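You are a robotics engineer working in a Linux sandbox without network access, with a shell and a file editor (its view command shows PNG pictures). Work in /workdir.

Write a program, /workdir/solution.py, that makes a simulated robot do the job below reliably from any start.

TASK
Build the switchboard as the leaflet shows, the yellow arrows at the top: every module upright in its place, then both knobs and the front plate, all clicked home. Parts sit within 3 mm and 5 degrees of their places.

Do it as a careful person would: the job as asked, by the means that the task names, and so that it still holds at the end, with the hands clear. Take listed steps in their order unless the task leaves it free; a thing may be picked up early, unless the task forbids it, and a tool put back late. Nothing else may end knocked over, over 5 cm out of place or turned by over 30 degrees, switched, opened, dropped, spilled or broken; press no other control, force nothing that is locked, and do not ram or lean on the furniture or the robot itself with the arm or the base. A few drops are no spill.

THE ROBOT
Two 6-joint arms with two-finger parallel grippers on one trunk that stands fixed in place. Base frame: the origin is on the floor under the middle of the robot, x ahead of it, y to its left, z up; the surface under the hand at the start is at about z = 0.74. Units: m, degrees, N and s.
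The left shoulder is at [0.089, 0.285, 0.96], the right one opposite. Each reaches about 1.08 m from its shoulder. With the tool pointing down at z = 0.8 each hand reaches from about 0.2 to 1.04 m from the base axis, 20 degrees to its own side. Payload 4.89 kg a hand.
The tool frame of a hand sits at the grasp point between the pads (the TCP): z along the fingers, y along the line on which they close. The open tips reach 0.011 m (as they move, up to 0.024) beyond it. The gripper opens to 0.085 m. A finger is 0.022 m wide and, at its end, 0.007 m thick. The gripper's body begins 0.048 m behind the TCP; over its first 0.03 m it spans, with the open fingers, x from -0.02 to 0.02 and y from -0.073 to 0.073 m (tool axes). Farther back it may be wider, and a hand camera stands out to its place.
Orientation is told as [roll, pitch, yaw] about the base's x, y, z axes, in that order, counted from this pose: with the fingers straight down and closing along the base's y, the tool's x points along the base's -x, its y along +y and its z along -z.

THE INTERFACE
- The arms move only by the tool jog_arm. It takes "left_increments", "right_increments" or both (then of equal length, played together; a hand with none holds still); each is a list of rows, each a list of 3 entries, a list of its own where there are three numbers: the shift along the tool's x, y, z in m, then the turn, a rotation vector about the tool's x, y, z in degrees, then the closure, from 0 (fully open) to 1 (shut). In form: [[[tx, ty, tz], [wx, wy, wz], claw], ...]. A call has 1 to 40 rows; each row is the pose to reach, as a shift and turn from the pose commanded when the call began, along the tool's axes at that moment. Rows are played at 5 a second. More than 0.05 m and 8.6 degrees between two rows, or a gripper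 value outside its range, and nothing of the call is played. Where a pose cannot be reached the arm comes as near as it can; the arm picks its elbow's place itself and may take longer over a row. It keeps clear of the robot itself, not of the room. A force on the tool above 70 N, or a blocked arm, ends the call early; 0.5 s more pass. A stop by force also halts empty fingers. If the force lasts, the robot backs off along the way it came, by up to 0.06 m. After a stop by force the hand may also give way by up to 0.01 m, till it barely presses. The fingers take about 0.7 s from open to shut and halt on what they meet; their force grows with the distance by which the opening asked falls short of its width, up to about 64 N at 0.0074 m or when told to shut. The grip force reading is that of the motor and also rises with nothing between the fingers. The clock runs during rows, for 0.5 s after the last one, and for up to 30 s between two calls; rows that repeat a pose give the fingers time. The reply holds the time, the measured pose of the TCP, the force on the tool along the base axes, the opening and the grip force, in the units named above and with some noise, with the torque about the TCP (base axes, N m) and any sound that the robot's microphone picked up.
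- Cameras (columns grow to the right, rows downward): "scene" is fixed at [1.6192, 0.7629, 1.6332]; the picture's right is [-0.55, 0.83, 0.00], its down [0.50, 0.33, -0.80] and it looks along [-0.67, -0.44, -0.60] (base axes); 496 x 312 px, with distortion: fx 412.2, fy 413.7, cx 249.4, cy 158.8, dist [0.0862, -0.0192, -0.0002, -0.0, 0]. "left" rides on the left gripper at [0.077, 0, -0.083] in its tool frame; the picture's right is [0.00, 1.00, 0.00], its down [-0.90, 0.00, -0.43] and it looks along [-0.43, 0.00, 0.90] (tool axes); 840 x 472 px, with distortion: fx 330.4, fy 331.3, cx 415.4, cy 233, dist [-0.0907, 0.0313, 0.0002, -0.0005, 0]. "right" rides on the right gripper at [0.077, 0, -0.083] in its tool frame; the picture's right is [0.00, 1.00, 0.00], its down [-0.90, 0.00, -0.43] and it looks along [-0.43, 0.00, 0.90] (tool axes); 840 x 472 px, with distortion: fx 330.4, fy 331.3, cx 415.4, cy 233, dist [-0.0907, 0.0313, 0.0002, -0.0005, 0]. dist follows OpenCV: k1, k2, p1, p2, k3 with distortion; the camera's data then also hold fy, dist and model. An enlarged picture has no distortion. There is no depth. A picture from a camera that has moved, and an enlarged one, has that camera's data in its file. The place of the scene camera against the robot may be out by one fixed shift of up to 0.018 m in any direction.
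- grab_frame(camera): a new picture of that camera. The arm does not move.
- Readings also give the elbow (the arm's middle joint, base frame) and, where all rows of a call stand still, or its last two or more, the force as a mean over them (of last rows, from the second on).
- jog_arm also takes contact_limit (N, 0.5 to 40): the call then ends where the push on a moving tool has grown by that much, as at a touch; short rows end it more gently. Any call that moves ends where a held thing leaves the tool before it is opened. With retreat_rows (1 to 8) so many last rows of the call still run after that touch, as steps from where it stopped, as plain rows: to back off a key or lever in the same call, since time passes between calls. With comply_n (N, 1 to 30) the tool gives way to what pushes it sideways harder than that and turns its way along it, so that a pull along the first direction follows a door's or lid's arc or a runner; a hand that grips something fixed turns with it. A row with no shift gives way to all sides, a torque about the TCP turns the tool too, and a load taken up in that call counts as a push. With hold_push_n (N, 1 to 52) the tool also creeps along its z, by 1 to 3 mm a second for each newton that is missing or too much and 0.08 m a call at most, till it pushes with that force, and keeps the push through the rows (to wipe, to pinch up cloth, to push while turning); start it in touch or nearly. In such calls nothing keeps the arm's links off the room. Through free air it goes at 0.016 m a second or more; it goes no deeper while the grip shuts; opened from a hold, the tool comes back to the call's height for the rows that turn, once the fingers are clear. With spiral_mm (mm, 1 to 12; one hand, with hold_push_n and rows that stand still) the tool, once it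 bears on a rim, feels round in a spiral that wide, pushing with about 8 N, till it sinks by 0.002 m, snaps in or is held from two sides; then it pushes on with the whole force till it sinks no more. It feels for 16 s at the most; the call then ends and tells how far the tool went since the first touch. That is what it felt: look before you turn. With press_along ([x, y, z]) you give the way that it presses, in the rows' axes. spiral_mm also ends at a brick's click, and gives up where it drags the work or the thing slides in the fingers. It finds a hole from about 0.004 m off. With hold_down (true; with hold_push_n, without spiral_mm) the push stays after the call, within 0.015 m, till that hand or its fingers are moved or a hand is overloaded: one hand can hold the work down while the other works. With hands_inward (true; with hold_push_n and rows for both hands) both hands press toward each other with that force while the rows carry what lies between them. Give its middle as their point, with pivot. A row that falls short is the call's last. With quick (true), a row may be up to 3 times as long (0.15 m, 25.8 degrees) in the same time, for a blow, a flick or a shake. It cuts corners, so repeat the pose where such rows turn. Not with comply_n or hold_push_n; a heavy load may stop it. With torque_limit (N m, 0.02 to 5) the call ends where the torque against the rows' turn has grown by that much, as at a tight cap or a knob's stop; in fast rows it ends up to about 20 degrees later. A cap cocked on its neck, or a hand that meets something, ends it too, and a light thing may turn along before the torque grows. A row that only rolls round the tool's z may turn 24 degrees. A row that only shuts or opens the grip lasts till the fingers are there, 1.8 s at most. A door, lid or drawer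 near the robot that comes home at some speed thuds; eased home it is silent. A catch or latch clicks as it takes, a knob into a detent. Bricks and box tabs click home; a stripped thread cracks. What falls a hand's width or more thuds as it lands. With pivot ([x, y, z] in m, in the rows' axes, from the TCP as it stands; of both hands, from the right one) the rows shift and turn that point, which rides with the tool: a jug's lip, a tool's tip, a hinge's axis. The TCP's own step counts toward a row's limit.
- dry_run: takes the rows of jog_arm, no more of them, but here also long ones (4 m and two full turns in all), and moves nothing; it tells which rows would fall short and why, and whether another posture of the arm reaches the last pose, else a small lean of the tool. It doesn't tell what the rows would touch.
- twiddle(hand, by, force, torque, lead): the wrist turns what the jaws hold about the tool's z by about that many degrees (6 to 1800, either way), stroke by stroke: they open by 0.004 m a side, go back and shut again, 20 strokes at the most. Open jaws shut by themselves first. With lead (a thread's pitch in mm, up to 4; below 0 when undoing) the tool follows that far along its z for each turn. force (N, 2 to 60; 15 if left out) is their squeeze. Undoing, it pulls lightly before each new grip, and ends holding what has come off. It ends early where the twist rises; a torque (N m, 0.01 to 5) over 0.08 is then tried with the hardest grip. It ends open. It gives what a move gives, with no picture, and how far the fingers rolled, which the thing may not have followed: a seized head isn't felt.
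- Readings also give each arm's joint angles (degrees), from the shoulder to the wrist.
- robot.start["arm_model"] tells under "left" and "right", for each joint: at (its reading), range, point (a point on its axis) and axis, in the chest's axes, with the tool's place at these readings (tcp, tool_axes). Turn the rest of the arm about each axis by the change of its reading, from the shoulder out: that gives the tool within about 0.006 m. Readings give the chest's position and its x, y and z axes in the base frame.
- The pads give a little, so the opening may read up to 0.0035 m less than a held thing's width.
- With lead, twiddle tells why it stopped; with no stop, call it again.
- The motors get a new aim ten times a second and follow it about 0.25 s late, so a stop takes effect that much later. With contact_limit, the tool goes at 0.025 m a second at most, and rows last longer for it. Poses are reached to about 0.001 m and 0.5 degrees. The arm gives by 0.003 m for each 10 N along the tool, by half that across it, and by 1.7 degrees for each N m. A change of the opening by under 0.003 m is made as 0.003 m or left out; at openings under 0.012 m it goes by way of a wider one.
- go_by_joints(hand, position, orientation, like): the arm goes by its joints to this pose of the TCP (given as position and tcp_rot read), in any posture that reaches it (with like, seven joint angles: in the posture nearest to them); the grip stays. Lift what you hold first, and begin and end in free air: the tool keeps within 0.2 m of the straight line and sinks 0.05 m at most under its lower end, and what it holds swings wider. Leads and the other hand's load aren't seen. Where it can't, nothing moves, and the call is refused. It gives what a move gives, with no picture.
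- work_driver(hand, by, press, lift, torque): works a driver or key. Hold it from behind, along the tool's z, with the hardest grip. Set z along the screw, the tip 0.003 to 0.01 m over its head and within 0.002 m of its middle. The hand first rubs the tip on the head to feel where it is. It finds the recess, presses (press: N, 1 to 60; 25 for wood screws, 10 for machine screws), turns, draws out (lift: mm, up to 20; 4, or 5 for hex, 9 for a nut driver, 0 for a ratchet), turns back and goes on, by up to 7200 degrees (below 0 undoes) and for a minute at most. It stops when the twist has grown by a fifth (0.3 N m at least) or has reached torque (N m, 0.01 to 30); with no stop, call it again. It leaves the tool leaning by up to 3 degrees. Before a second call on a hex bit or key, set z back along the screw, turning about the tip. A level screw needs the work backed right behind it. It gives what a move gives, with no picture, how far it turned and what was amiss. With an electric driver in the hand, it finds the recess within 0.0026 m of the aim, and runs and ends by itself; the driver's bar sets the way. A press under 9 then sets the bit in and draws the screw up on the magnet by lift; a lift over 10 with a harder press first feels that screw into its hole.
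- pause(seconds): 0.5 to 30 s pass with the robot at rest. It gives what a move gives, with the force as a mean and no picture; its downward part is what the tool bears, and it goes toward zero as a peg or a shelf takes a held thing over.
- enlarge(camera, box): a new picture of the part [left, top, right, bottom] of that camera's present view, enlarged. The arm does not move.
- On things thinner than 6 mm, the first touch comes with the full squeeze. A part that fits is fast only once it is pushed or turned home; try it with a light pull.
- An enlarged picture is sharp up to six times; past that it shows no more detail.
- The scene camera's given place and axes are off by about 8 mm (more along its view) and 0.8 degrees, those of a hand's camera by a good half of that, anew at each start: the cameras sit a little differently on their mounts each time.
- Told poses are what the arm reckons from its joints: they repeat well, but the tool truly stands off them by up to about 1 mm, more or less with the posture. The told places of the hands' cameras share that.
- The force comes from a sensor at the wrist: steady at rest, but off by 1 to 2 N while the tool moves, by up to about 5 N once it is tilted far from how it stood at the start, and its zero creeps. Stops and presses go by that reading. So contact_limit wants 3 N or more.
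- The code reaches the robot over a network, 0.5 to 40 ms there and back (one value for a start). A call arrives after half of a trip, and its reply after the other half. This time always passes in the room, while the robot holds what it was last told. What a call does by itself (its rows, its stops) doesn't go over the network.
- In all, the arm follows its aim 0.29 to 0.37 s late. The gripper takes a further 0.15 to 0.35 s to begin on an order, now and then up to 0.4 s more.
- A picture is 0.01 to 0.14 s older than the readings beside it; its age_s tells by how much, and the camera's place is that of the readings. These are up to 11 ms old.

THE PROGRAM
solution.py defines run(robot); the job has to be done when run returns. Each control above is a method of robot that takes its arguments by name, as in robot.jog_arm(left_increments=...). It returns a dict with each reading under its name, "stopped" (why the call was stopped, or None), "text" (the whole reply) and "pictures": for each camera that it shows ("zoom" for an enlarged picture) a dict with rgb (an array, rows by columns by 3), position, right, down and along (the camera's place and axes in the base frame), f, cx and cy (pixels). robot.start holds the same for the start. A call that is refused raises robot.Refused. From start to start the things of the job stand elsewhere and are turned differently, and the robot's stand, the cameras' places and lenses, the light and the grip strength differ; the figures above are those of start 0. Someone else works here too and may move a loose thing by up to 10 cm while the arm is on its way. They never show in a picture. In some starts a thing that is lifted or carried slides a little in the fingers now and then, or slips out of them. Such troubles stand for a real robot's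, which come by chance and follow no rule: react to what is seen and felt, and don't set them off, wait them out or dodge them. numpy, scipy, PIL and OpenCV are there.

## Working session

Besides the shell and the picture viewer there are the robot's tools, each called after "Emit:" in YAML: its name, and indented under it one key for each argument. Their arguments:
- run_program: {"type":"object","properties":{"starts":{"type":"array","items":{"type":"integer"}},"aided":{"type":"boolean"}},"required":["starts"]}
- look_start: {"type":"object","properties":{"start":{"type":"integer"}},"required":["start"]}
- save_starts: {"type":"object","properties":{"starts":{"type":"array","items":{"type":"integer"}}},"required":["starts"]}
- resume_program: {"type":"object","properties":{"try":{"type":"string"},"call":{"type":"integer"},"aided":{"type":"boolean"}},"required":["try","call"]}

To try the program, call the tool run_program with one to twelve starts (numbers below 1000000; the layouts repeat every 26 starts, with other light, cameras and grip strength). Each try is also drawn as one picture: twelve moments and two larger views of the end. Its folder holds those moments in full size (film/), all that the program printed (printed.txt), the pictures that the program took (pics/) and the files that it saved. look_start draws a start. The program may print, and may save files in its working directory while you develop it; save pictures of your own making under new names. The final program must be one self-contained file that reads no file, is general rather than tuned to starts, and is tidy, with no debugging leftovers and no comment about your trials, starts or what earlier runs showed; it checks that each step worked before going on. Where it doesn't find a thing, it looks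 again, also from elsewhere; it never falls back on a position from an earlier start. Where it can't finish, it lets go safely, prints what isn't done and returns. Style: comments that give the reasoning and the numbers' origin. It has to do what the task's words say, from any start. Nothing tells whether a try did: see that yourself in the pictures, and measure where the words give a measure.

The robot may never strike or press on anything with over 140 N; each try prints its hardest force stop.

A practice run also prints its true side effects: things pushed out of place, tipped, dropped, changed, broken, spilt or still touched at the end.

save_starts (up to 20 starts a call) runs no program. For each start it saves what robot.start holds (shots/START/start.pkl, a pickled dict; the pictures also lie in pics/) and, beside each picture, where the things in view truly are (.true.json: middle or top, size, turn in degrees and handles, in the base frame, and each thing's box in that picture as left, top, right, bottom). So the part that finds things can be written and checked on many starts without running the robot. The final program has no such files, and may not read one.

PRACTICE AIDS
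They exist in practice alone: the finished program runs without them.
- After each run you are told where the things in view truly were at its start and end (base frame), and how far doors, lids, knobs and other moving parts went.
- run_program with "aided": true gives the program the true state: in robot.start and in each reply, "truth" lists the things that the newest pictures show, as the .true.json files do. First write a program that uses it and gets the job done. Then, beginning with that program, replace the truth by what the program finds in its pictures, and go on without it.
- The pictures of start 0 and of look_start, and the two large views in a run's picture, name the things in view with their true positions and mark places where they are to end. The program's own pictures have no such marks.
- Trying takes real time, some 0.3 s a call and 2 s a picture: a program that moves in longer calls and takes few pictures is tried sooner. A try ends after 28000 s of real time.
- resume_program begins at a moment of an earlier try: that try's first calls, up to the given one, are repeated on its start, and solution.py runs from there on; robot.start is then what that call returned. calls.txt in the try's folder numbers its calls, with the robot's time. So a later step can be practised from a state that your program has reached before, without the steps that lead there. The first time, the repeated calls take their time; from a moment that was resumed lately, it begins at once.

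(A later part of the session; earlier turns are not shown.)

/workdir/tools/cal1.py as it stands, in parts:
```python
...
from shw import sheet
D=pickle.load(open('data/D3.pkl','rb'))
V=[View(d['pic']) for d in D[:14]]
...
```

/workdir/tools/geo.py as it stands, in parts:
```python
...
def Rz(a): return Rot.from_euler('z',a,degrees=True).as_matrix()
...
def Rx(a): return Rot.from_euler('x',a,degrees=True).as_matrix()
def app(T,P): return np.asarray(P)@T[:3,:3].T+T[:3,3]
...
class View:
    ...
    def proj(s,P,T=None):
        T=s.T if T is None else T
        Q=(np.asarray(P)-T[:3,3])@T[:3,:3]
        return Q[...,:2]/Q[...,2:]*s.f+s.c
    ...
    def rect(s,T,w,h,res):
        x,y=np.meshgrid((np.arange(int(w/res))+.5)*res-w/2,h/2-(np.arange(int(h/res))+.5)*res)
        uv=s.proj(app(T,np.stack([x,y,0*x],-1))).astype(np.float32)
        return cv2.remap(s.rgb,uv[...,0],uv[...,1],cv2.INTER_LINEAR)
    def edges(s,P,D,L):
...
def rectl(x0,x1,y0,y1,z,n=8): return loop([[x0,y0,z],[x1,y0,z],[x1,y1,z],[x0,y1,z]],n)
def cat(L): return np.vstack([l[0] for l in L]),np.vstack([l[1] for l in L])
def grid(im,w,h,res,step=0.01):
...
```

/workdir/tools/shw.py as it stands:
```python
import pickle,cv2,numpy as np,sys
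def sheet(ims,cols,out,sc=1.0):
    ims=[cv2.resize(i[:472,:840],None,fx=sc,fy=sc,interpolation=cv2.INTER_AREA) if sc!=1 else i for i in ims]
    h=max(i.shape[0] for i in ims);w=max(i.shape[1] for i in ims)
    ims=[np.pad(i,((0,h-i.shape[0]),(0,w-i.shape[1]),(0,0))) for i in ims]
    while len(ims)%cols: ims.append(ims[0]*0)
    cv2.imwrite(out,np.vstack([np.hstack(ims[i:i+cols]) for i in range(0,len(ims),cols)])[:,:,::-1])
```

View /workdir/view/a.png

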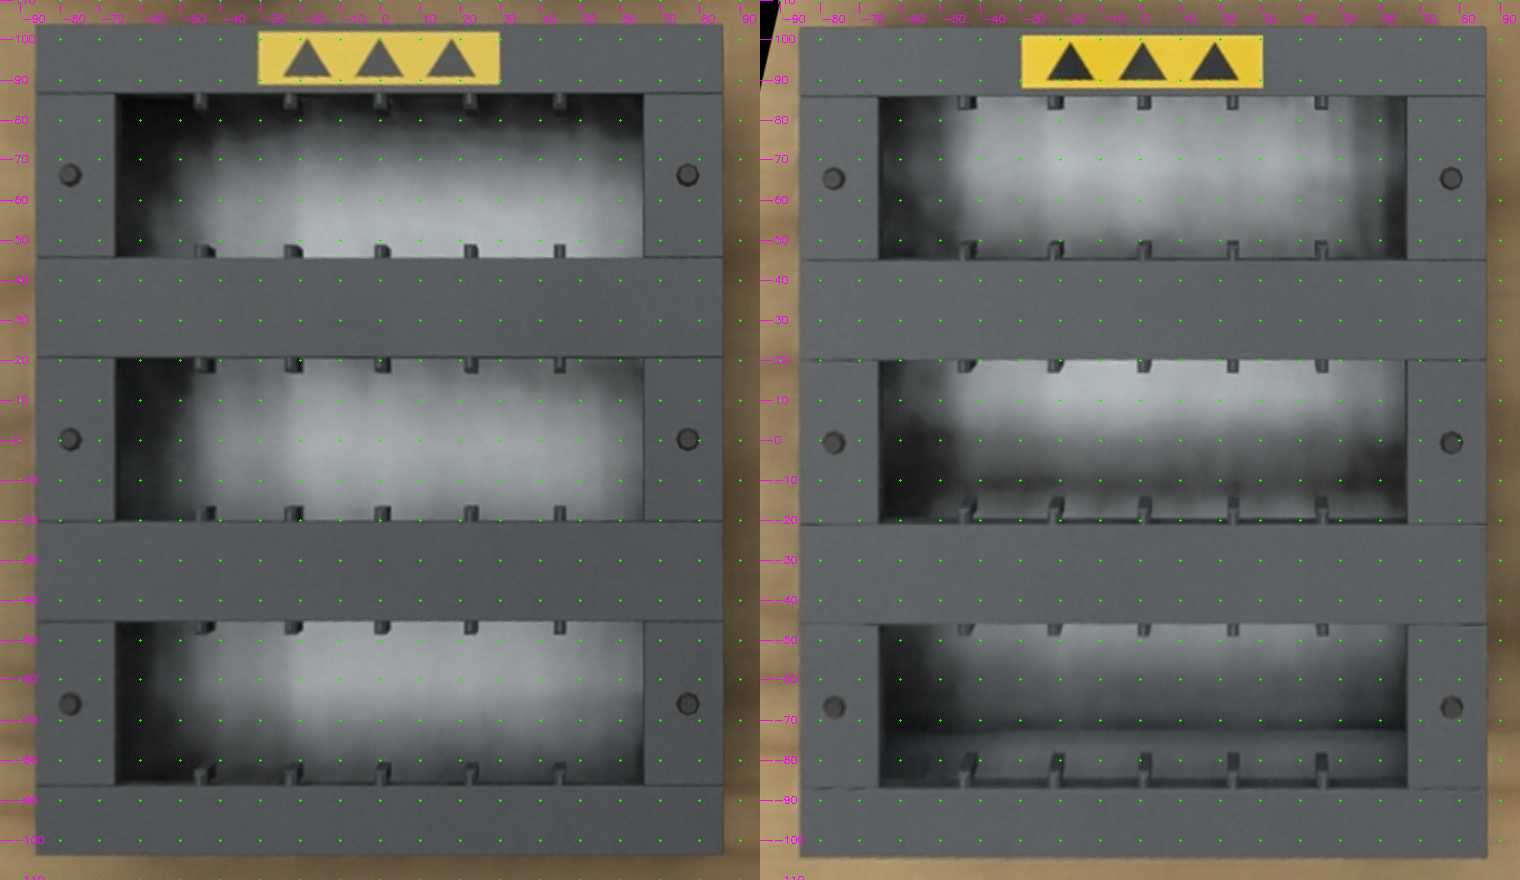

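```bash
cd /workdir; mkdir -p src; cat > src/p1_base.py <<'EOF'
import cv2
import numpy as np
from scipy.optimize import least_squares
from scipy.spatial.transform import Rotation

inv, norm = np.linalg.inv, np.linalg.norm
MM = 1e-3
UP = np.array([0.0, 0.0, 1.0])


class Trouble(Exception):
    """A step did not work; the caller looks again and decides what to do."""


# ---------------------------------------------------------------- geometry

def turn(axis, degrees):
    return Rotation.from_euler(axis, degrees, degrees=True).as_matrix()


def pose(p=(0, 0, 0), R=None):
    T = np.eye(4)
    T[:3, 3] = p
    if R is not None:
        T[:3, :3] = R
    return T


def twist(x):
    """The pose for a shift (m) and a rotation vector (rad)."""
    return pose(x[:3], Rotation.from_rotvec(x[3:]).as_matrix())


def apply(T, points):
    return np.asarray(points) @ T[:3, :3].T + T[:3, 3]


def shifted(T, by):
    return pose(by) @ T


def heading(v):
    return np.degrees(np.arctan2(v[1], v[0]))


def wrap(degrees):
    return (degrees + 180) % 360 - 180


def angle_between(A, B):
    return np.degrees(Rotation.from_matrix(A[:3, :3].T @ B[:3, :3]).magnitude())


DOWN = np.diag([-1.0, 1.0, -1.0])  # the tool's axes at roll = pitch = yaw = 0


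def hand_axes(yaw, pitch=0.0):
    """Jaws level. A pitch below 0 lifts the camera's side of the hand."""
    return turn("z", yaw) @ turn("y", pitch) @ DOWN


def hand_yaw(T):
    return wrap(heading(T[:3, 1]) - 90)
EOF
cat > src/p4_arm.py <<'EOF'


# ---------------------------------------------------------------- the arm

OPEN = 85 * MM


def tip_reach(gap):
    """How far the fingertips stand beyond the TCP: they swing on a 57 mm link."""
    return 24 * MM - (57 * MM - np.sqrt((57 * MM) ** 2 - (gap / 2 - 6 * MM) ** 2))


def closure(gap):
    return float(np.clip(1 - gap / OPEN, 0, 1))


class Reach:
    """Closed-form joint angles of the left arm, with its lengths from the arm model."""
    LOW = np.array([-120, -60, 12, 35, 22, -170])
    HIGH = np.array([120, 100, 152, 230, 150, 170])

    def __init__(self, start):
        model = start["arm_model"]["left"]
        axes, origin = np.array(start["chest axes"]), np.array(start["chest position"])
        base, shoulder, _, elbow, wrist1, wrist2, _ = np.array(model["point"]) @ axes + origin
        tcp = np.array(model["tcp"]) @ axes + origin
        across, along = np.array(model["axis"])[[1, 5]] @ axes
        down = np.array(model["tool_axes"])[2] @ axes
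        self.base = base
        self.upper = norm(np.cross(elbow - shoulder, across))
        self.fore = norm(np.cross(wrist1 - elbow, across))
        self.side = (wrist2 - base) @ across
        self.wrist = (tcp - wrist2) @ along
        self.hand = (tcp - wrist2) @ down

    def solve(self, T):
        """The joint angles and the middles of the wrist's three joints, or None."""
        x, z = T[:3, 0], T[:3, 2]
        wrist3 = T[:3, 3] - self.hand * z
        w = wrist3 - self.base
        if norm(w[:2]) < 0.15:
            return None
        phi = np.arctan2(w[1], w[0]) - np.arcsin(self.side / norm(w[:2]))
        out, across = np.array([np.cos(phi), np.sin(phi), 0]), np.array([-np.sin(phi), np.cos(phi), 0])
        lean = np.arctan2(z @ out, z[2]) % (2 * np.pi) - np.pi / 2
        link = np.sin(lean) * out + np.cos(lean) * UP
        w = w - self.wrist * link
        r, h = w @ out, w[2]
        bend = (r * r + h * h - self.upper ** 2 - self.fore ** 2) / (2 * self.upper * self.fore)
        if abs(bend) > 1:
            return None
        elbow = np.arccos(bend)
        shoulder = np.arctan2(r, h) - np.arctan2(self.fore * np.sin(elbow), self.upper + self.fore * bend)
        q = np.degrees([-phi, shoulder, elbow, shoulder + elbow + np.pi / 2 - lean,
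                        np.arccos(-z @ across), np.arctan2(np.cross(link, x) @ z, -link @ x)])
        wrist2 = wrist3 - self.wrist * link
        return q, np.array([wrist3, wrist2, wrist2 - self.side * across])

    def margin(self, T):
        """Degrees left to the nearest joint limit; below 0 where the pose is out of reach."""
        found = self.solve(T)
        return -1 if found is None else min((found[0] - self.LOW).min(), (self.HIGH - found[0]).min())


class Arm:
    def __init__(self, robot, side):
        self.robot, self.side = robot, side
        self.reach = Reach(robot.start) if side == "left" else None
        self.read(robot.start)
        self.aim, self.opening = self.pose.copy(), OPEN

    def read(self, reply):
        get = lambda name: np.array(reply[f"{self.side}_{name}"])
        self.reply = reply
        self.pose = pose(get("position"), turn("xyz", get("tcp_rot")) @ DOWN)
        self.force, self.joints = get("contact_force"), np.delete(get("joint angles"), 2)
        self.gap, self.squeeze = float(get("finger_gap")), float(get("grip_force"))

    def play(self, poses, opening=None, **options):
        """Plays poses as rows. Returns why the call was stopped, or None."""
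        if opening is not None:
            self.opening = opening
        while poses:
            batch, poses = poses[:40], poses[40:]
            steps = [inv(self.aim) @ T for T in batch]
            rows = [[S[:3, 3].tolist(), Rotation.from_matrix(S[:3, :3]).as_rotvec(degrees=True).tolist(),
                     closure(self.opening)] for S in steps]
            self.read(self.robot.jog_arm(**{f"{self.side}_increments": rows}, **options))
            self.aim = batch[-1]
            stopped = self.reply["stopped"]
            if stopped or options or not poses:
                self.aim = self.pose.copy()
            if stopped:
                return stopped
        return None

    def line(self, A, B, step=0.04, spin=None):
        """Poses from A to B, at most `step` and 8 degrees apart."""
        a, b = hand_yaw(A), hand_yaw(B)
        if spin is None:
            spin = wrap(b - a)
        lean_a, lean_b = turn("z", -a) @ A[:3, :3], turn("z", -b) @ B[:3, :3]
        lean = Rotation.from_matrix(lean_b @ lean_a.T).as_rotvec()
        way = B[:3, 3] - A[:3, 3]
        n = int(max(norm(way) / step, np.hypot(spin, np.degrees(norm(lean))) / 7.5)) + 1
        return [pose(A[:3, 3] + t * way,
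                     turn("z", a + t * spin) @ Rotation.from_rotvec(t * lean).as_matrix() @ lean_a)
                for t in np.arange(1, n + 1) / n]

    def spin_between(self, A, B):
        """The turn about the vertical from A to B that keeps the last joint within its range."""
        qa, qb = self.reach.solve(A)[0], self.reach.solve(B)[0]
        rough = (qb[5] - qb[0]) - (qa[5] - qa[0])
        return rough + wrap(hand_yaw(B) - hand_yaw(A) - rough)

    def move(self, T, opening=None, step=0.04, rest=1, **options):
        return self.play(self.line(self.aim, T, step) + [T] * rest, opening, **options)
EOF
cat > tools/dev.py <<'EOF'


import pickle
CAMERA = pose([0.077, 0, -0.083], np.array([[0, 1, 0], [-0.9028, 0, -0.43], [-0.43, 0, 0.9028]]).T)
def look_pose(target,d,yaw,pitch=0,ang=10):
    R=hand_axes(yaw,pitch)
    v=np.array([-np.sin(np.radians(ang)),0,np.cos(np.radians(ang))])
    return pose(np.array(target)-R@(CAMERA[:3,3]+d*v),R)
def show(A,tag=''):
    r=A.reply;n=A.side
    print(tag,r['time_s'],r[n+'_position'],r[n+'_tcp_rot'],'F',r[n+'_contact_force'],'gap',A.gap,A.squeeze,[l for l in r['text'].split('\n') if not l.startswith(('left','right','chest','time'))])
def goto(A,T,opening=None):
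    if A.reach.margin(T)<0:
        print('unreachable',T[:3,3].round(3)); return False
    P=A.line(A.aim,T,spin=A.spin_between(A.aim,T))
    if any(A.reach.margin(x)<-8 or A.reach.solve(x) is None for x in P):
        print('bad path',T[:3,3].round(3)); return False
    s=A.play(P+[T]*2,opening)
    e=norm(A.pose[:3,3]-T[:3,3])
    if s or e>0.0015: print('ERR',s,e,A.joints,A.reach.solve(T)[0].round(1))
    return True
EOF
cat > tools/e3.py <<'EOF'
def run(robot):
    L=Arm(robot,'left'); Rr=Arm(robot,'right')
    print(L.reach.solve(L.pose)[0].round(1),L.joints,vars(L.reach))
    Rr.move(pose([0.35,-0.45,1.15],DOWN))
    D=[]
    def shot(tag,t,d,yaw,pitch=0,w=245,ang=10):
        if not goto(L,look_pose(t,d,yaw,pitch,ang)): return
        row=233+331*np.tan(np.radians(ang-25.46)); h=w*472/840
        top=max(0,row-h)
        z=robot.enlarge(camera='left',box=[int(415-w),int(top),int(415+w),int(top+2*h)])['pictures']['zoom']
        D.append(dict(tag=tag,pic=z,T=L.pose))
    for tag,t,yaw in [('fan',[0.605,0.294,0.765],51),('light',[0.579,0.16,0.76],-28),('power',[0.477,0.222,0.76],-33),('bell',[0.407,0.047,0.751],41),('five',[0.546,-0.032,0.76],11),('dim',[0.756,0.039,0.765],-25),('usb',[0.849,0.052,0.751],-18)]:
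        vs=[(0,5),(0,-35),(-90,-35)]
        if tag=='usb': vs=[(0,-5),(0,-50),(-90,-35)]
        for dy,pitch in vs:
            shot(tag,t,.22 if pitch<-10 else .2,yaw+dy,pitch,100)
    goto(L,pose([0.8,0.2,0.95],DOWN))
    for tag,t in [('wk',[0.959,0.225,0.75]),('bk',[0.994,0.337,0.75])]:
        shot(tag,t,.2,0,-20,70); shot(tag,t,.2,-40,-45,70)
    P=[1.13,0.1,0.77]
    for yaw,pitch,d in [(0,-30,.33),(-40,-35,.33),(-60,-45,.33),(0,-55,.33),(25,-40,.33)]:
        shot('plate',P,d,yaw,pitch,200)
    goto(L,pose([0.8,0.3,1.0],DOWN))
    Lf=[0.84,-0.15,0.87]
    for yaw,pitch,d in [(-90,-45,.48),(-60,-35,.48),(-110,-25,.48)]:
        shot('leaf',Lf,d,yaw,pitch)
    # the other hand from the side
    goto(L,pose([0.5,0.25,1.05],hand_axes(-90)))
    Rr.move(pose([0.5,-0.12,1.0],hand_axes(90)))
    for yaw,g in [(90,OPEN),(90,0.055),(90,0.045),(90,0.0),(0,0.045)]:
        Rr.move(pose([0.5,-0.12,1.0],hand_axes(yaw)),g,rest=5)
        shot('hand',[0.5,-0.12,1.05],.42,-90,-65,245)
        D[-1].update(RT=Rr.pose,gap=Rr.gap)
    Rr.move(pose([0.35,-0.45,1.15],DOWN))
    # tip reach
    goto(L,pose([0.5,0.25,1.0],hand_axes(-90)))
    goto(L,pose([0.35,0.32,0.9],hand_axes(90)))
    for g in (0.085,0.07,0.055,0.045,0.03,0.015,0):
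        L.move(pose([0.35,0.32,0.74+tip_reach(g)+0.008],hand_axes(90)),g,rest=5)
        s=L.move(shifted(L.aim,[0,0,-0.015]),step=0.002,contact_limit=4)
        print(g,round(tip_reach(g),4),end=' '); show(L)
        L.move(shifted(L.aim,[0,0,0.02]))
    pickle.dump(D,open('D.pkl','wb'))
EOF
cat src/p1_base.py src/p4_arm.py tools/dev.py tools/e3.py > solution.py
```

```text
(no output)
```

Emit:
run_program:
  starts: [3]

```text
start 3: the program ran to its end; ended at 164 s after 100 calls; force stops 0; side effects: none; picture: runs/008_start3/film.png
truly, at the start (base frame, m): switchboard box middle [0.805, 0.212, 0.763], turned 179.0 degrees; two-way switch middle [0.649, 0.194, 0.758], turned -153.0 degrees; light switch middle [0.675, 0.284, 0.758], turned 160.0 degrees; light switch middle [0.479, 0.069, 0.758], turned -164.0 degrees; light switch middle [0.78, -0.038, 0.758], turned 167.0 degrees; bell push middle [0.407, 0.047, 0.751], turned 41.0 degrees; two-way switch middle [0.386, 0.169, 0.751], turned -44.0 degrees; fan regulator middle [0.605, 0.294, 0.762], turned -129.0 degrees; light switch middle [0.579, 0.16, 0.758], turned 152.0 degrees; light switch middle [0.524, 0.334, 0.758], turned -168.0 degrees; light dimmer middle [0.756, 0.039, 0.762], turned 65.0 degrees; five-pin insert middle [0.438, 0.315, 0.756], turned -73.0 degrees; power switch middle [0.477, 0.222, 0.758], turned 147.0 degrees; phone charger insert middle [0.849, 0.052, 0.75], turned -18.0 degrees; five-pin insert middle [0.546, -0.032, 0.756], turned -79.0 degrees; white fan knob middle [0.959, 0.225, 0.748], turned -82.0 degrees
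truly, at the end (base frame, m): switchboard box middle [0.805, 0.212, 0.763], turned 179.0 degrees; two-way switch middle [0.649, 0.194, 0.758], turned -153.0 degrees; light switch middle [0.675, 0.284, 0.758], turned 160.0 degrees; light switch middle [0.479, 0.069, 0.758], turned -164.0 degrees; light switch middle [0.78, -0.038, 0.758], turned 167.0 degrees; bell push middle [0.407, 0.047, 0.751], turned 41.0 degrees; two-way switch middle [0.386, 0.169, 0.751], turned -44.0 degrees; fan regulator middle [0.605, 0.294, 0.762], turned -129.0 degrees; light switch middle [0.579, 0.16, 0.758], turned 152.0 degrees; light switch middle [0.524, 0.334, 0.758], turned -168.0 degrees; light dimmer middle [0.756, 0.039, 0.762], turned 65.0 degrees; five-pin insert middle [0.438, 0.315, 0.756], turned -73.0 degrees; power switch middle [0.477, 0.222, 0.758], turned 147.0 degrees; phone charger insert middle [0.849, 0.052, 0.75], turned -18.0 degrees; five-pin insert middle [0.546, -0.032, 0.756], turned -79.0 degrees; white fan knob middle [0.959, 0.225, 0.748], turned -82.0 degrees
[-20.8   4.1  98.  102.2  90.  -20.8] [-20.7   4.2  98.  102.2  90.  -20.7] {'base': array([0.06  , 0.42  , 0.9599]), 'upper': np.float64(0.42502219923164125), 'fore': np.float64(0.39199950837425734), 'side': np.float64(-0.13397209999999998), 'wrist': np.float64(0.10008900000000005), 'hand': np.float64(0.24206239999999998)}
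unreachable [0.439 0.246 0.892]
ERR None 0.0016687120811722128 [ 27.2  36.4  81.8 114.   86.8  37.8] [ 27.3  36.2  82.  114.2  86.9  38.1]
unreachable [1.026 0.1   0.989]
unreachable [1.051 0.236 0.955]
unreachable [1.003 0.041 0.968]
unreachable [0.898 0.01  1.221]
0.085 0.0108  135.3 [0.35, 0.3202, 0.751] [0.0, 0.2, 90.0] F [0.3, 0.2, 0.6] gap 0.0852 0.1 ["stopped in row 6 (left hand): the force on the tool changed by as much as was asked; the commanded pose now lies on the row's line, as far along as the tool got"]
0.07 0.0161  139.9 [0.3502, 0.3199, 0.7561] [0.0, 0.2, 90.1] F [0.5, 0.2, 1.2] gap 0.0704 0.5 ["stopped in row 6 (left hand): the force on the tool changed by as much as was asked; the commanded pose now lies on the row's line, as far along as the tool got"]
0.055 0.0198  144.4 [0.3507, 0.3203, 0.76] [0.0, -0.4, 89.6] F [-0.3, 0.2, 0.6] gap 0.0552 0.1 ["stopped in row 6 (left hand): the force on the tool changed by as much as was asked; the commanded pose now lies on the row's line, as far along as the tool got"]
0.045 0.0216  149.1 [0.3501, 0.3199, 0.7618] [0.0, 0.2, 90.1] F [0.2, -0.3, 0.2] gap 0.0452 0.1 ["stopped in row 6 (left hand): the force on the tool changed by as much as was asked; the commanded pose now lies on the row's line, as far along as the tool got"]
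0.03 0.0233  153.7 [0.3506, 0.3201, 0.7638] [0.0, 0.2, 90.1] F [-0.4, 0.3, 0.8] gap 0.0304 0.0 ["stopped in row 6 (left hand): the force on the tool changed by as much as was asked; the commanded pose now lies on the row's line, as far along as the tool got"]
0.015 0.024  158.2 [0.3495, 0.3205, 0.7645] [0.3, -0.1, 90.1] F [0.2, -0.3, 0.3] gap 0.0152 0.0 ["stopped in row 6 (left hand): the force on the tool changed by as much as was asked; the commanded pose now lies on the row's line, as far along as the tool got"]
0 0.0237  162.9 [0.3509, 0.3201, 0.7639] [0.0, -0.1, 90.1] F [0.6, 0.4, 1.3] gap 0.0 35.8 ["stopped in row 6 (left hand): the force on the tool changed by as much as was asked; the commanded pose now lies on the row's line, as far along as the tool got"]
```

```bash
cd /workdir; cp runs/008_start3/D.pkl data/D3b.pkl; cat > tools/m1.py <<'EOF'
import sys; sys.path.insert(0,'tools')
from geo import *
from shw import sheet
D=pickle.load(open('data/D3b.pkl','rb')); x=np.load('data/cal3.npy'); M=twist(x[:6])
print([(i,d['tag']) for i,d in enumerate(D)])
tr=dict(fan=(0.605,0.294,-129,.772),light=(0.579,0.16,152,.773),power=(0.477,0.222,147,.773),five=(0.546,-0.032,-79,.772),dim=(0.756,0.039,65,.772))
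ims=[]
for k,(a,b,y,z) in tr.items():
    d=[d for d in D if d['tag']==k][0]
    ims.append(grid(View(d['pic'],M).rect(pose(Rz(y),[a+.0006,b+.0003,z-0.0005]),.054,.054,.00012),.054,.054,.00012,0.005))
d=[d for d in D if d['tag']=='bell'][0]
ims.append(grid(View(d['pic'],M).rect(pose(Rz(41),[0.407,0.047,.761]),.054,.054,.00012),.054,.054,.00012,0.005))
d=[d for d in D if d['tag']=='usb']
ims.append(d[0]['pic']['rgb'][:450,195:645]); ims.append(d[1]['pic']['rgb'][:450,195:645])
for k in('wk','bk'):
  for d in [d for d in D if d['tag']==k]: ims.append(d['pic']['rgb'][:450,195:645])
sheet(ims,4,'view/a.png')
sheet([d['pic']['rgb'] for d in D if d['tag'] in('hand','plate','leaf')],3,'view/b.png',0.66)
EOF
python3 tools/m1.py
```

```text
[(0, 'fan'), (1, 'fan'), (2, 'fan'), (3, 'light'), (4, 'light'), (5, 'light'), (6, 'power'), (7, 'power'), (8, 'bell'), (9, 'bell'), (10, 'bell'), (11, 'five'), (12, 'five'), (13, 'five'), (14, 'dim'), (15, 'dim'), (16, 'dim'), (17, 'usb'), (18, 'usb'), (19, 'usb'), (20, 'wk'), (21, 'wk'), (22, 'bk'), (23, 'bk'), (24, 'plate'), (25, 'plate'), (26, 'leaf'), (27, 'leaf'), (28, 'hand'), (29, 'hand'), (30, 'hand'), (31, 'hand'), (32, 'hand')]
```

View /workdir/view/a.png

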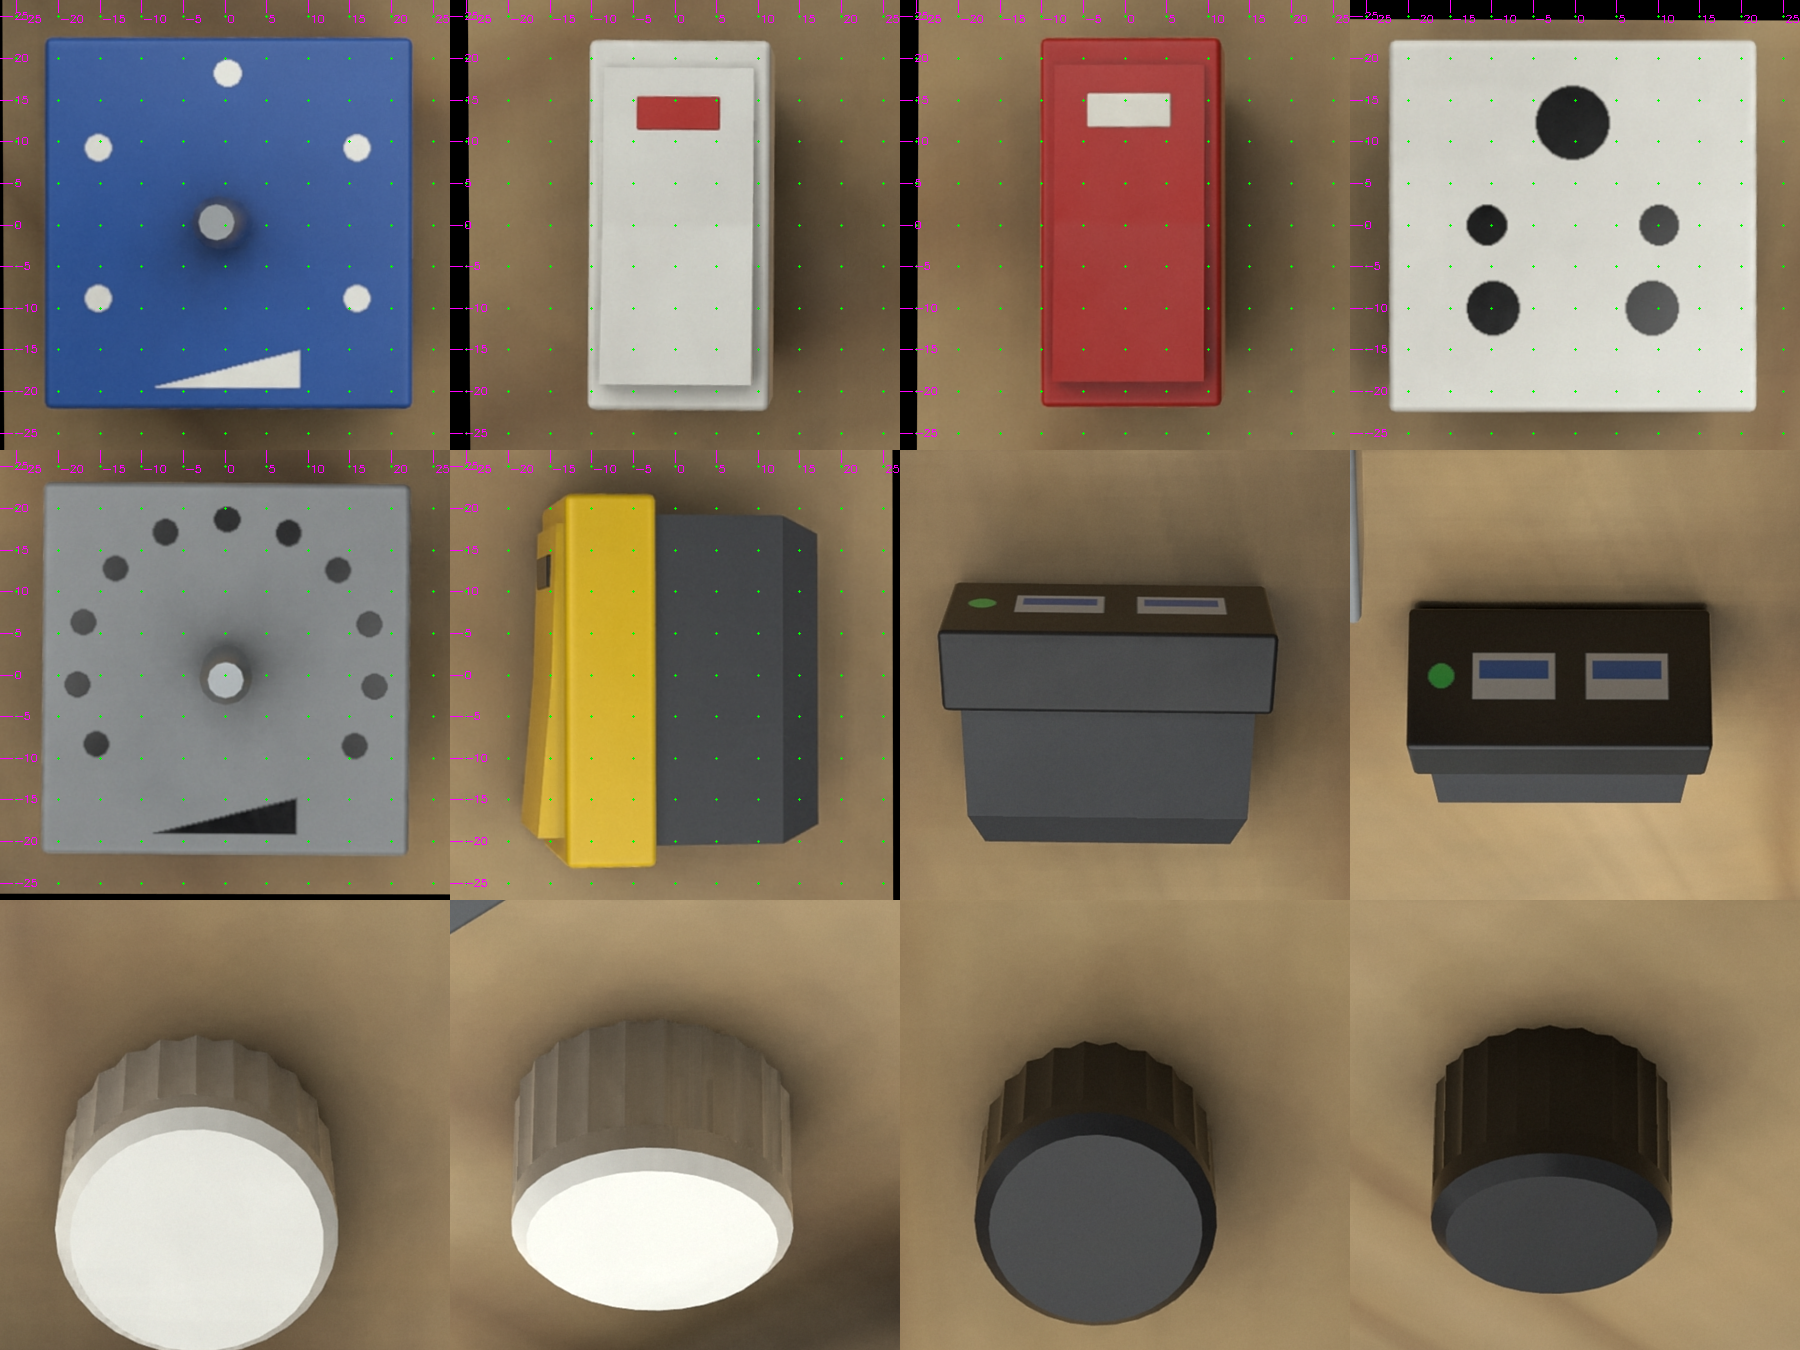

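View /workdir/view/b.png

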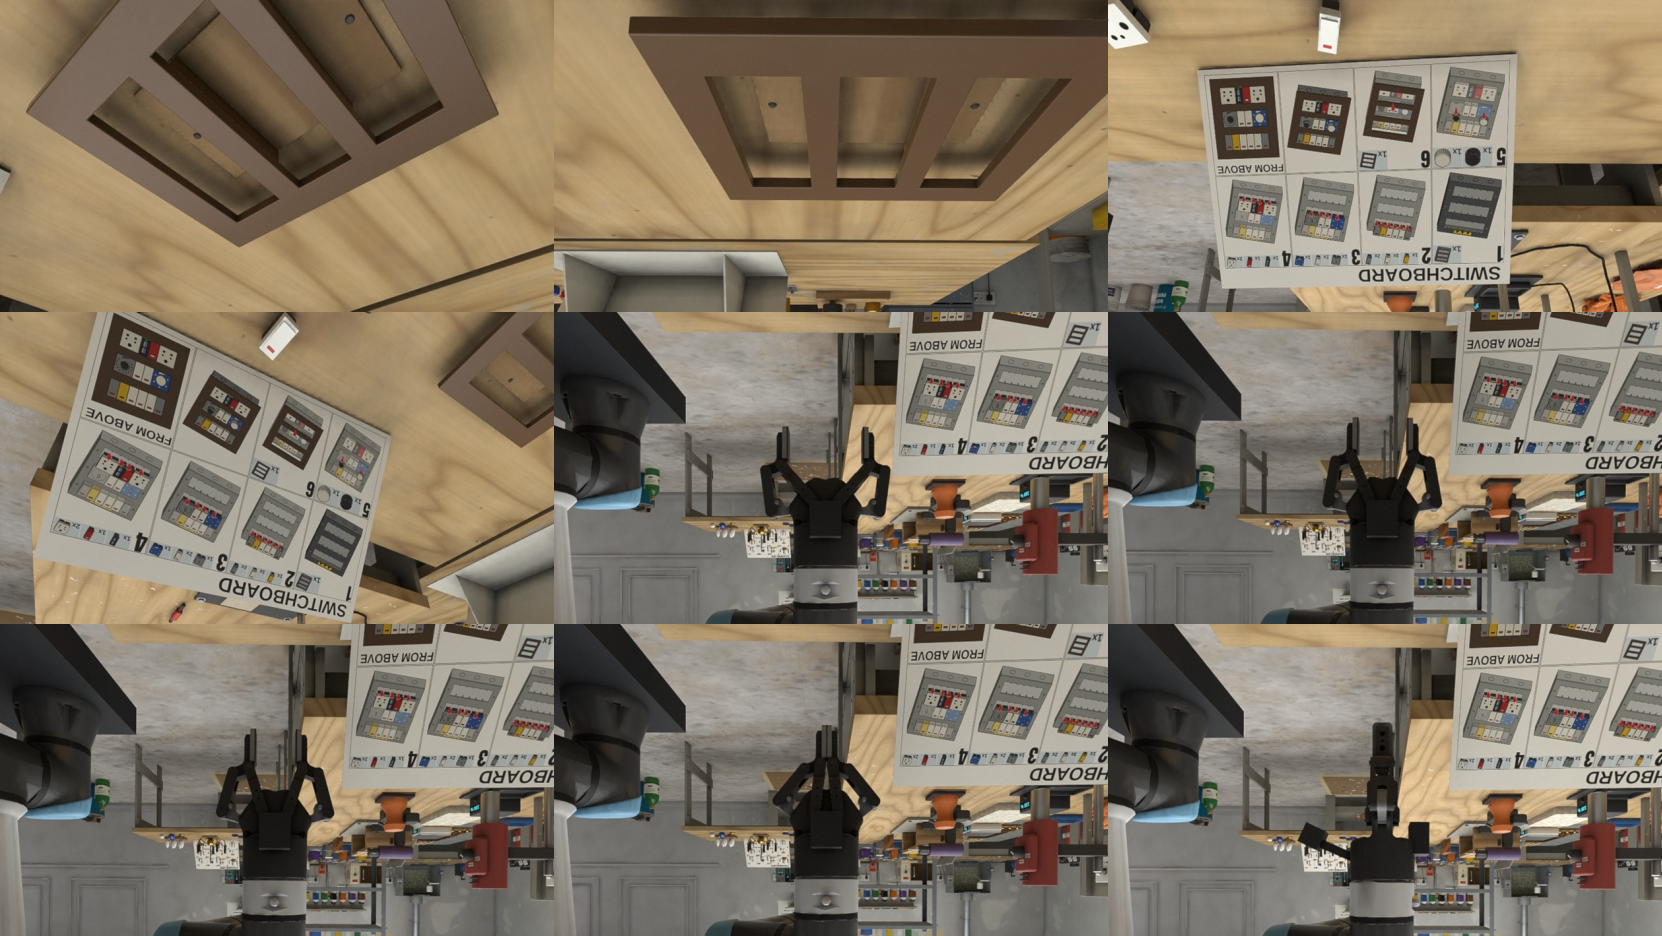

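```bash
cd /workdir; cat > tools/m2.py <<'EOF'
import sys; sys.path.insert(0,'tools')
from geo import *
from shw import sheet
D=pickle.load(open('data/D3b.pkl','rb')); D0=pickle.load(open('data/D3.pkl','rb')); x=np.load('data/cal3.npy'); M=twist(x[:6])
ims=[]
for i in (28,30,31,32):
    d=D[i]; T=d['RT']
    A=np.array([[0,1,0],[0,0,-1],[-1,0,0]]).T if i<32 else np.array([[1,0,0],[0,0,-1],[0,1,0]]).T
    im=View(d['pic'],M).rect(T@pose(A,[0,0,-0.07]),.2,.22,.0005)
    ims.append(grid((255*(im/255)**0.6).astype(np.uint8),.2,.22,.0005,0.02))
def fit(views,model,x,free,Ls):
    for L in Ls:
        P,Dd=model(x); obs=[v.edges(P,Dd,L) for v in views]
        def res(y):
            z=x.copy(); z[free]=y; P=model(z)[0]
            return np.concatenate([((v.proj(P)-q)*n).sum(1)[w>0]*w[w>0] for v,(q,n,w) in zip(views,obs)])
        r=least_squares(res,x[free],loss='cauchy',f_scale=L/6,x_scale='jac'); x[free]=r.x
        print(L,len(r.fun),np.median(abs(r.fun)).round(2),x.round(4))
    return x
def pts(obs,model,x):
    r=least_squares(lambda x:np.concatenate([v.proj(model(x)[k])-np.array(uv)/0.66 for v,k,uv in obs]),x,x_scale='jac'); print(r.x.round(4),abs(r.fun).max()); return r.x
Vp=[View(D[i]['pic'],M) for i in(24,25)]+[View(D0[i]['pic'],M) for i in (47,48,49,50)]
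cs=lambda x:app(pose(Rz(x[3]),x[:3]),[[-x[4],-x[5],0],[x[4],-x[5],0],[x[4],x[5],0],[-x[4],x[5],0]])
xp=pts([(Vp[0],1,(240,247)),(Vp[0],2,(498,114)),(Vp[0],0,(27,111)),(Vp[1],0,(630-554,33)),(Vp[1],1,(730-554,199)),(Vp[1],2,(996-554,200))],cs,np.array([1.13,.1,.78,0,.09,.11]))
def pm(x):
    P,Dd=cat([rectl(-x[4],x[4],-x[5],x[5],0,20)]+[rectl(-x[6],x[6],c*x[8]-x[7],c*x[8]+x[7],0,12) for c in(-1,0,1)]); T=pose(Rz(x[3]),x[:3]); return app(T,P),Dd@T[:3,:3].T
xp=fit(Vp,pm,np.r_[xp,0.068,0.023,0.066],list(range(9)),[12,8,4,3])
T=pose(Rz(xp[3]),xp[:3])
ims.append(grid(Vp[2].rect(T,.22,.25,.00057),.22,.25,.00057,0.02))
ims.append(grid(Vp[1].rect(T@pose(np.array([[0,-1,0],[0,0,1],[-1,0,0]]).T,[-xp[4],0.08,-0.01]),.08,.088,.0002),.08,.088,.0002,0.005))
Vl=[View(D[i]['pic'],M) for i in(26,27)]+[View(D0[i]['pic'],M) for i in (51,52,53)]
LT=lambda x:pose(Rz(x[3])@Rx(x[4]),x[:3])
cs=lambda x:app(LT(x),[[-x[5],0,0],[x[5],0,0],[x[5],x[6],0],[-x[5],x[6],0]])
xl=pts([(Vl[0],0,(1517-1108,55)),(Vl[0],1,(1199-1108,69)),(Vl[0],2,(1223-1108,288)),(Vl[0],3,(1509-1108,284)),(Vl[1],0,(390,434-312)),(Vl[1],2,(33,553-312))],cs,np.array([.84,-.1,.74,180,65,.2,.3]))
def lm(x):
    P,Dd=rectl(-x[5],x[5],0,x[6],0,20); T=LT(x); return app(T,P),Dd@T[:3,:3].T
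xl=fit(Vl,lm,xl,list(range(7)),[12,8,4,3])
im=grid(Vl[0].rect(LT(xl)@pose(None,[0,0.15,0]),.44,.32,.00055),.44,.32,.00055,0.02)
ims+=[im[:440,:400],im[140:,400:]]
sheet(ims,4,'view/a.png')
EOF
python3 tools/m2.py
```

```text
[ 1.0854  0.1309  0.7714 -0.0263  0.0952  0.1131] 1.43559364919264
12 1112 0.41 [ 1.0853  0.1305  0.7718 -0.0828  0.0953  0.1136  0.0682  0.0234  0.0658]
8 1121 0.37 [ 1.0853  0.1305  0.7718 -0.0794  0.0953  0.1136  0.0682  0.0234  0.0657]
4 1130 0.34 [ 1.0853  0.1306  0.7718 -0.0792  0.0953  0.1136  0.0682  0.0234  0.0657]
3 1131 0.31 [ 1.0852  0.1306  0.7718 -0.0787  0.0954  0.1136  0.0682  0.0234  0.0657]
[ 8.048000e-01 -9.740000e-02  7.405000e-01  1.833765e+02  6.085520e+01
  2.094000e-01  3.003000e-01] 3.315502768506917
12 317 0.2 [ 8.040000e-01 -9.550000e-02  7.436000e-01  1.836266e+02  5.994840e+01
  2.102000e-01  3.008000e-01]
8 319 0.16 [ 8.0390e-01 -9.5500e-02  7.4380e-01  1.8364e+02  5.9933e+01  2.1020e-01
  3.0070e-01]
4 321 0.15 [ 8.039000e-01 -9.550000e-02  7.438000e-01  1.836413e+02  5.993610e+01
  2.102000e-01  3.007000e-01]
3 322 0.15 [ 8.039000e-01 -9.550000e-02  7.438000e-01  1.836399e+02  5.993920e+01
  2.101000e-01  3.006000e-01]
```

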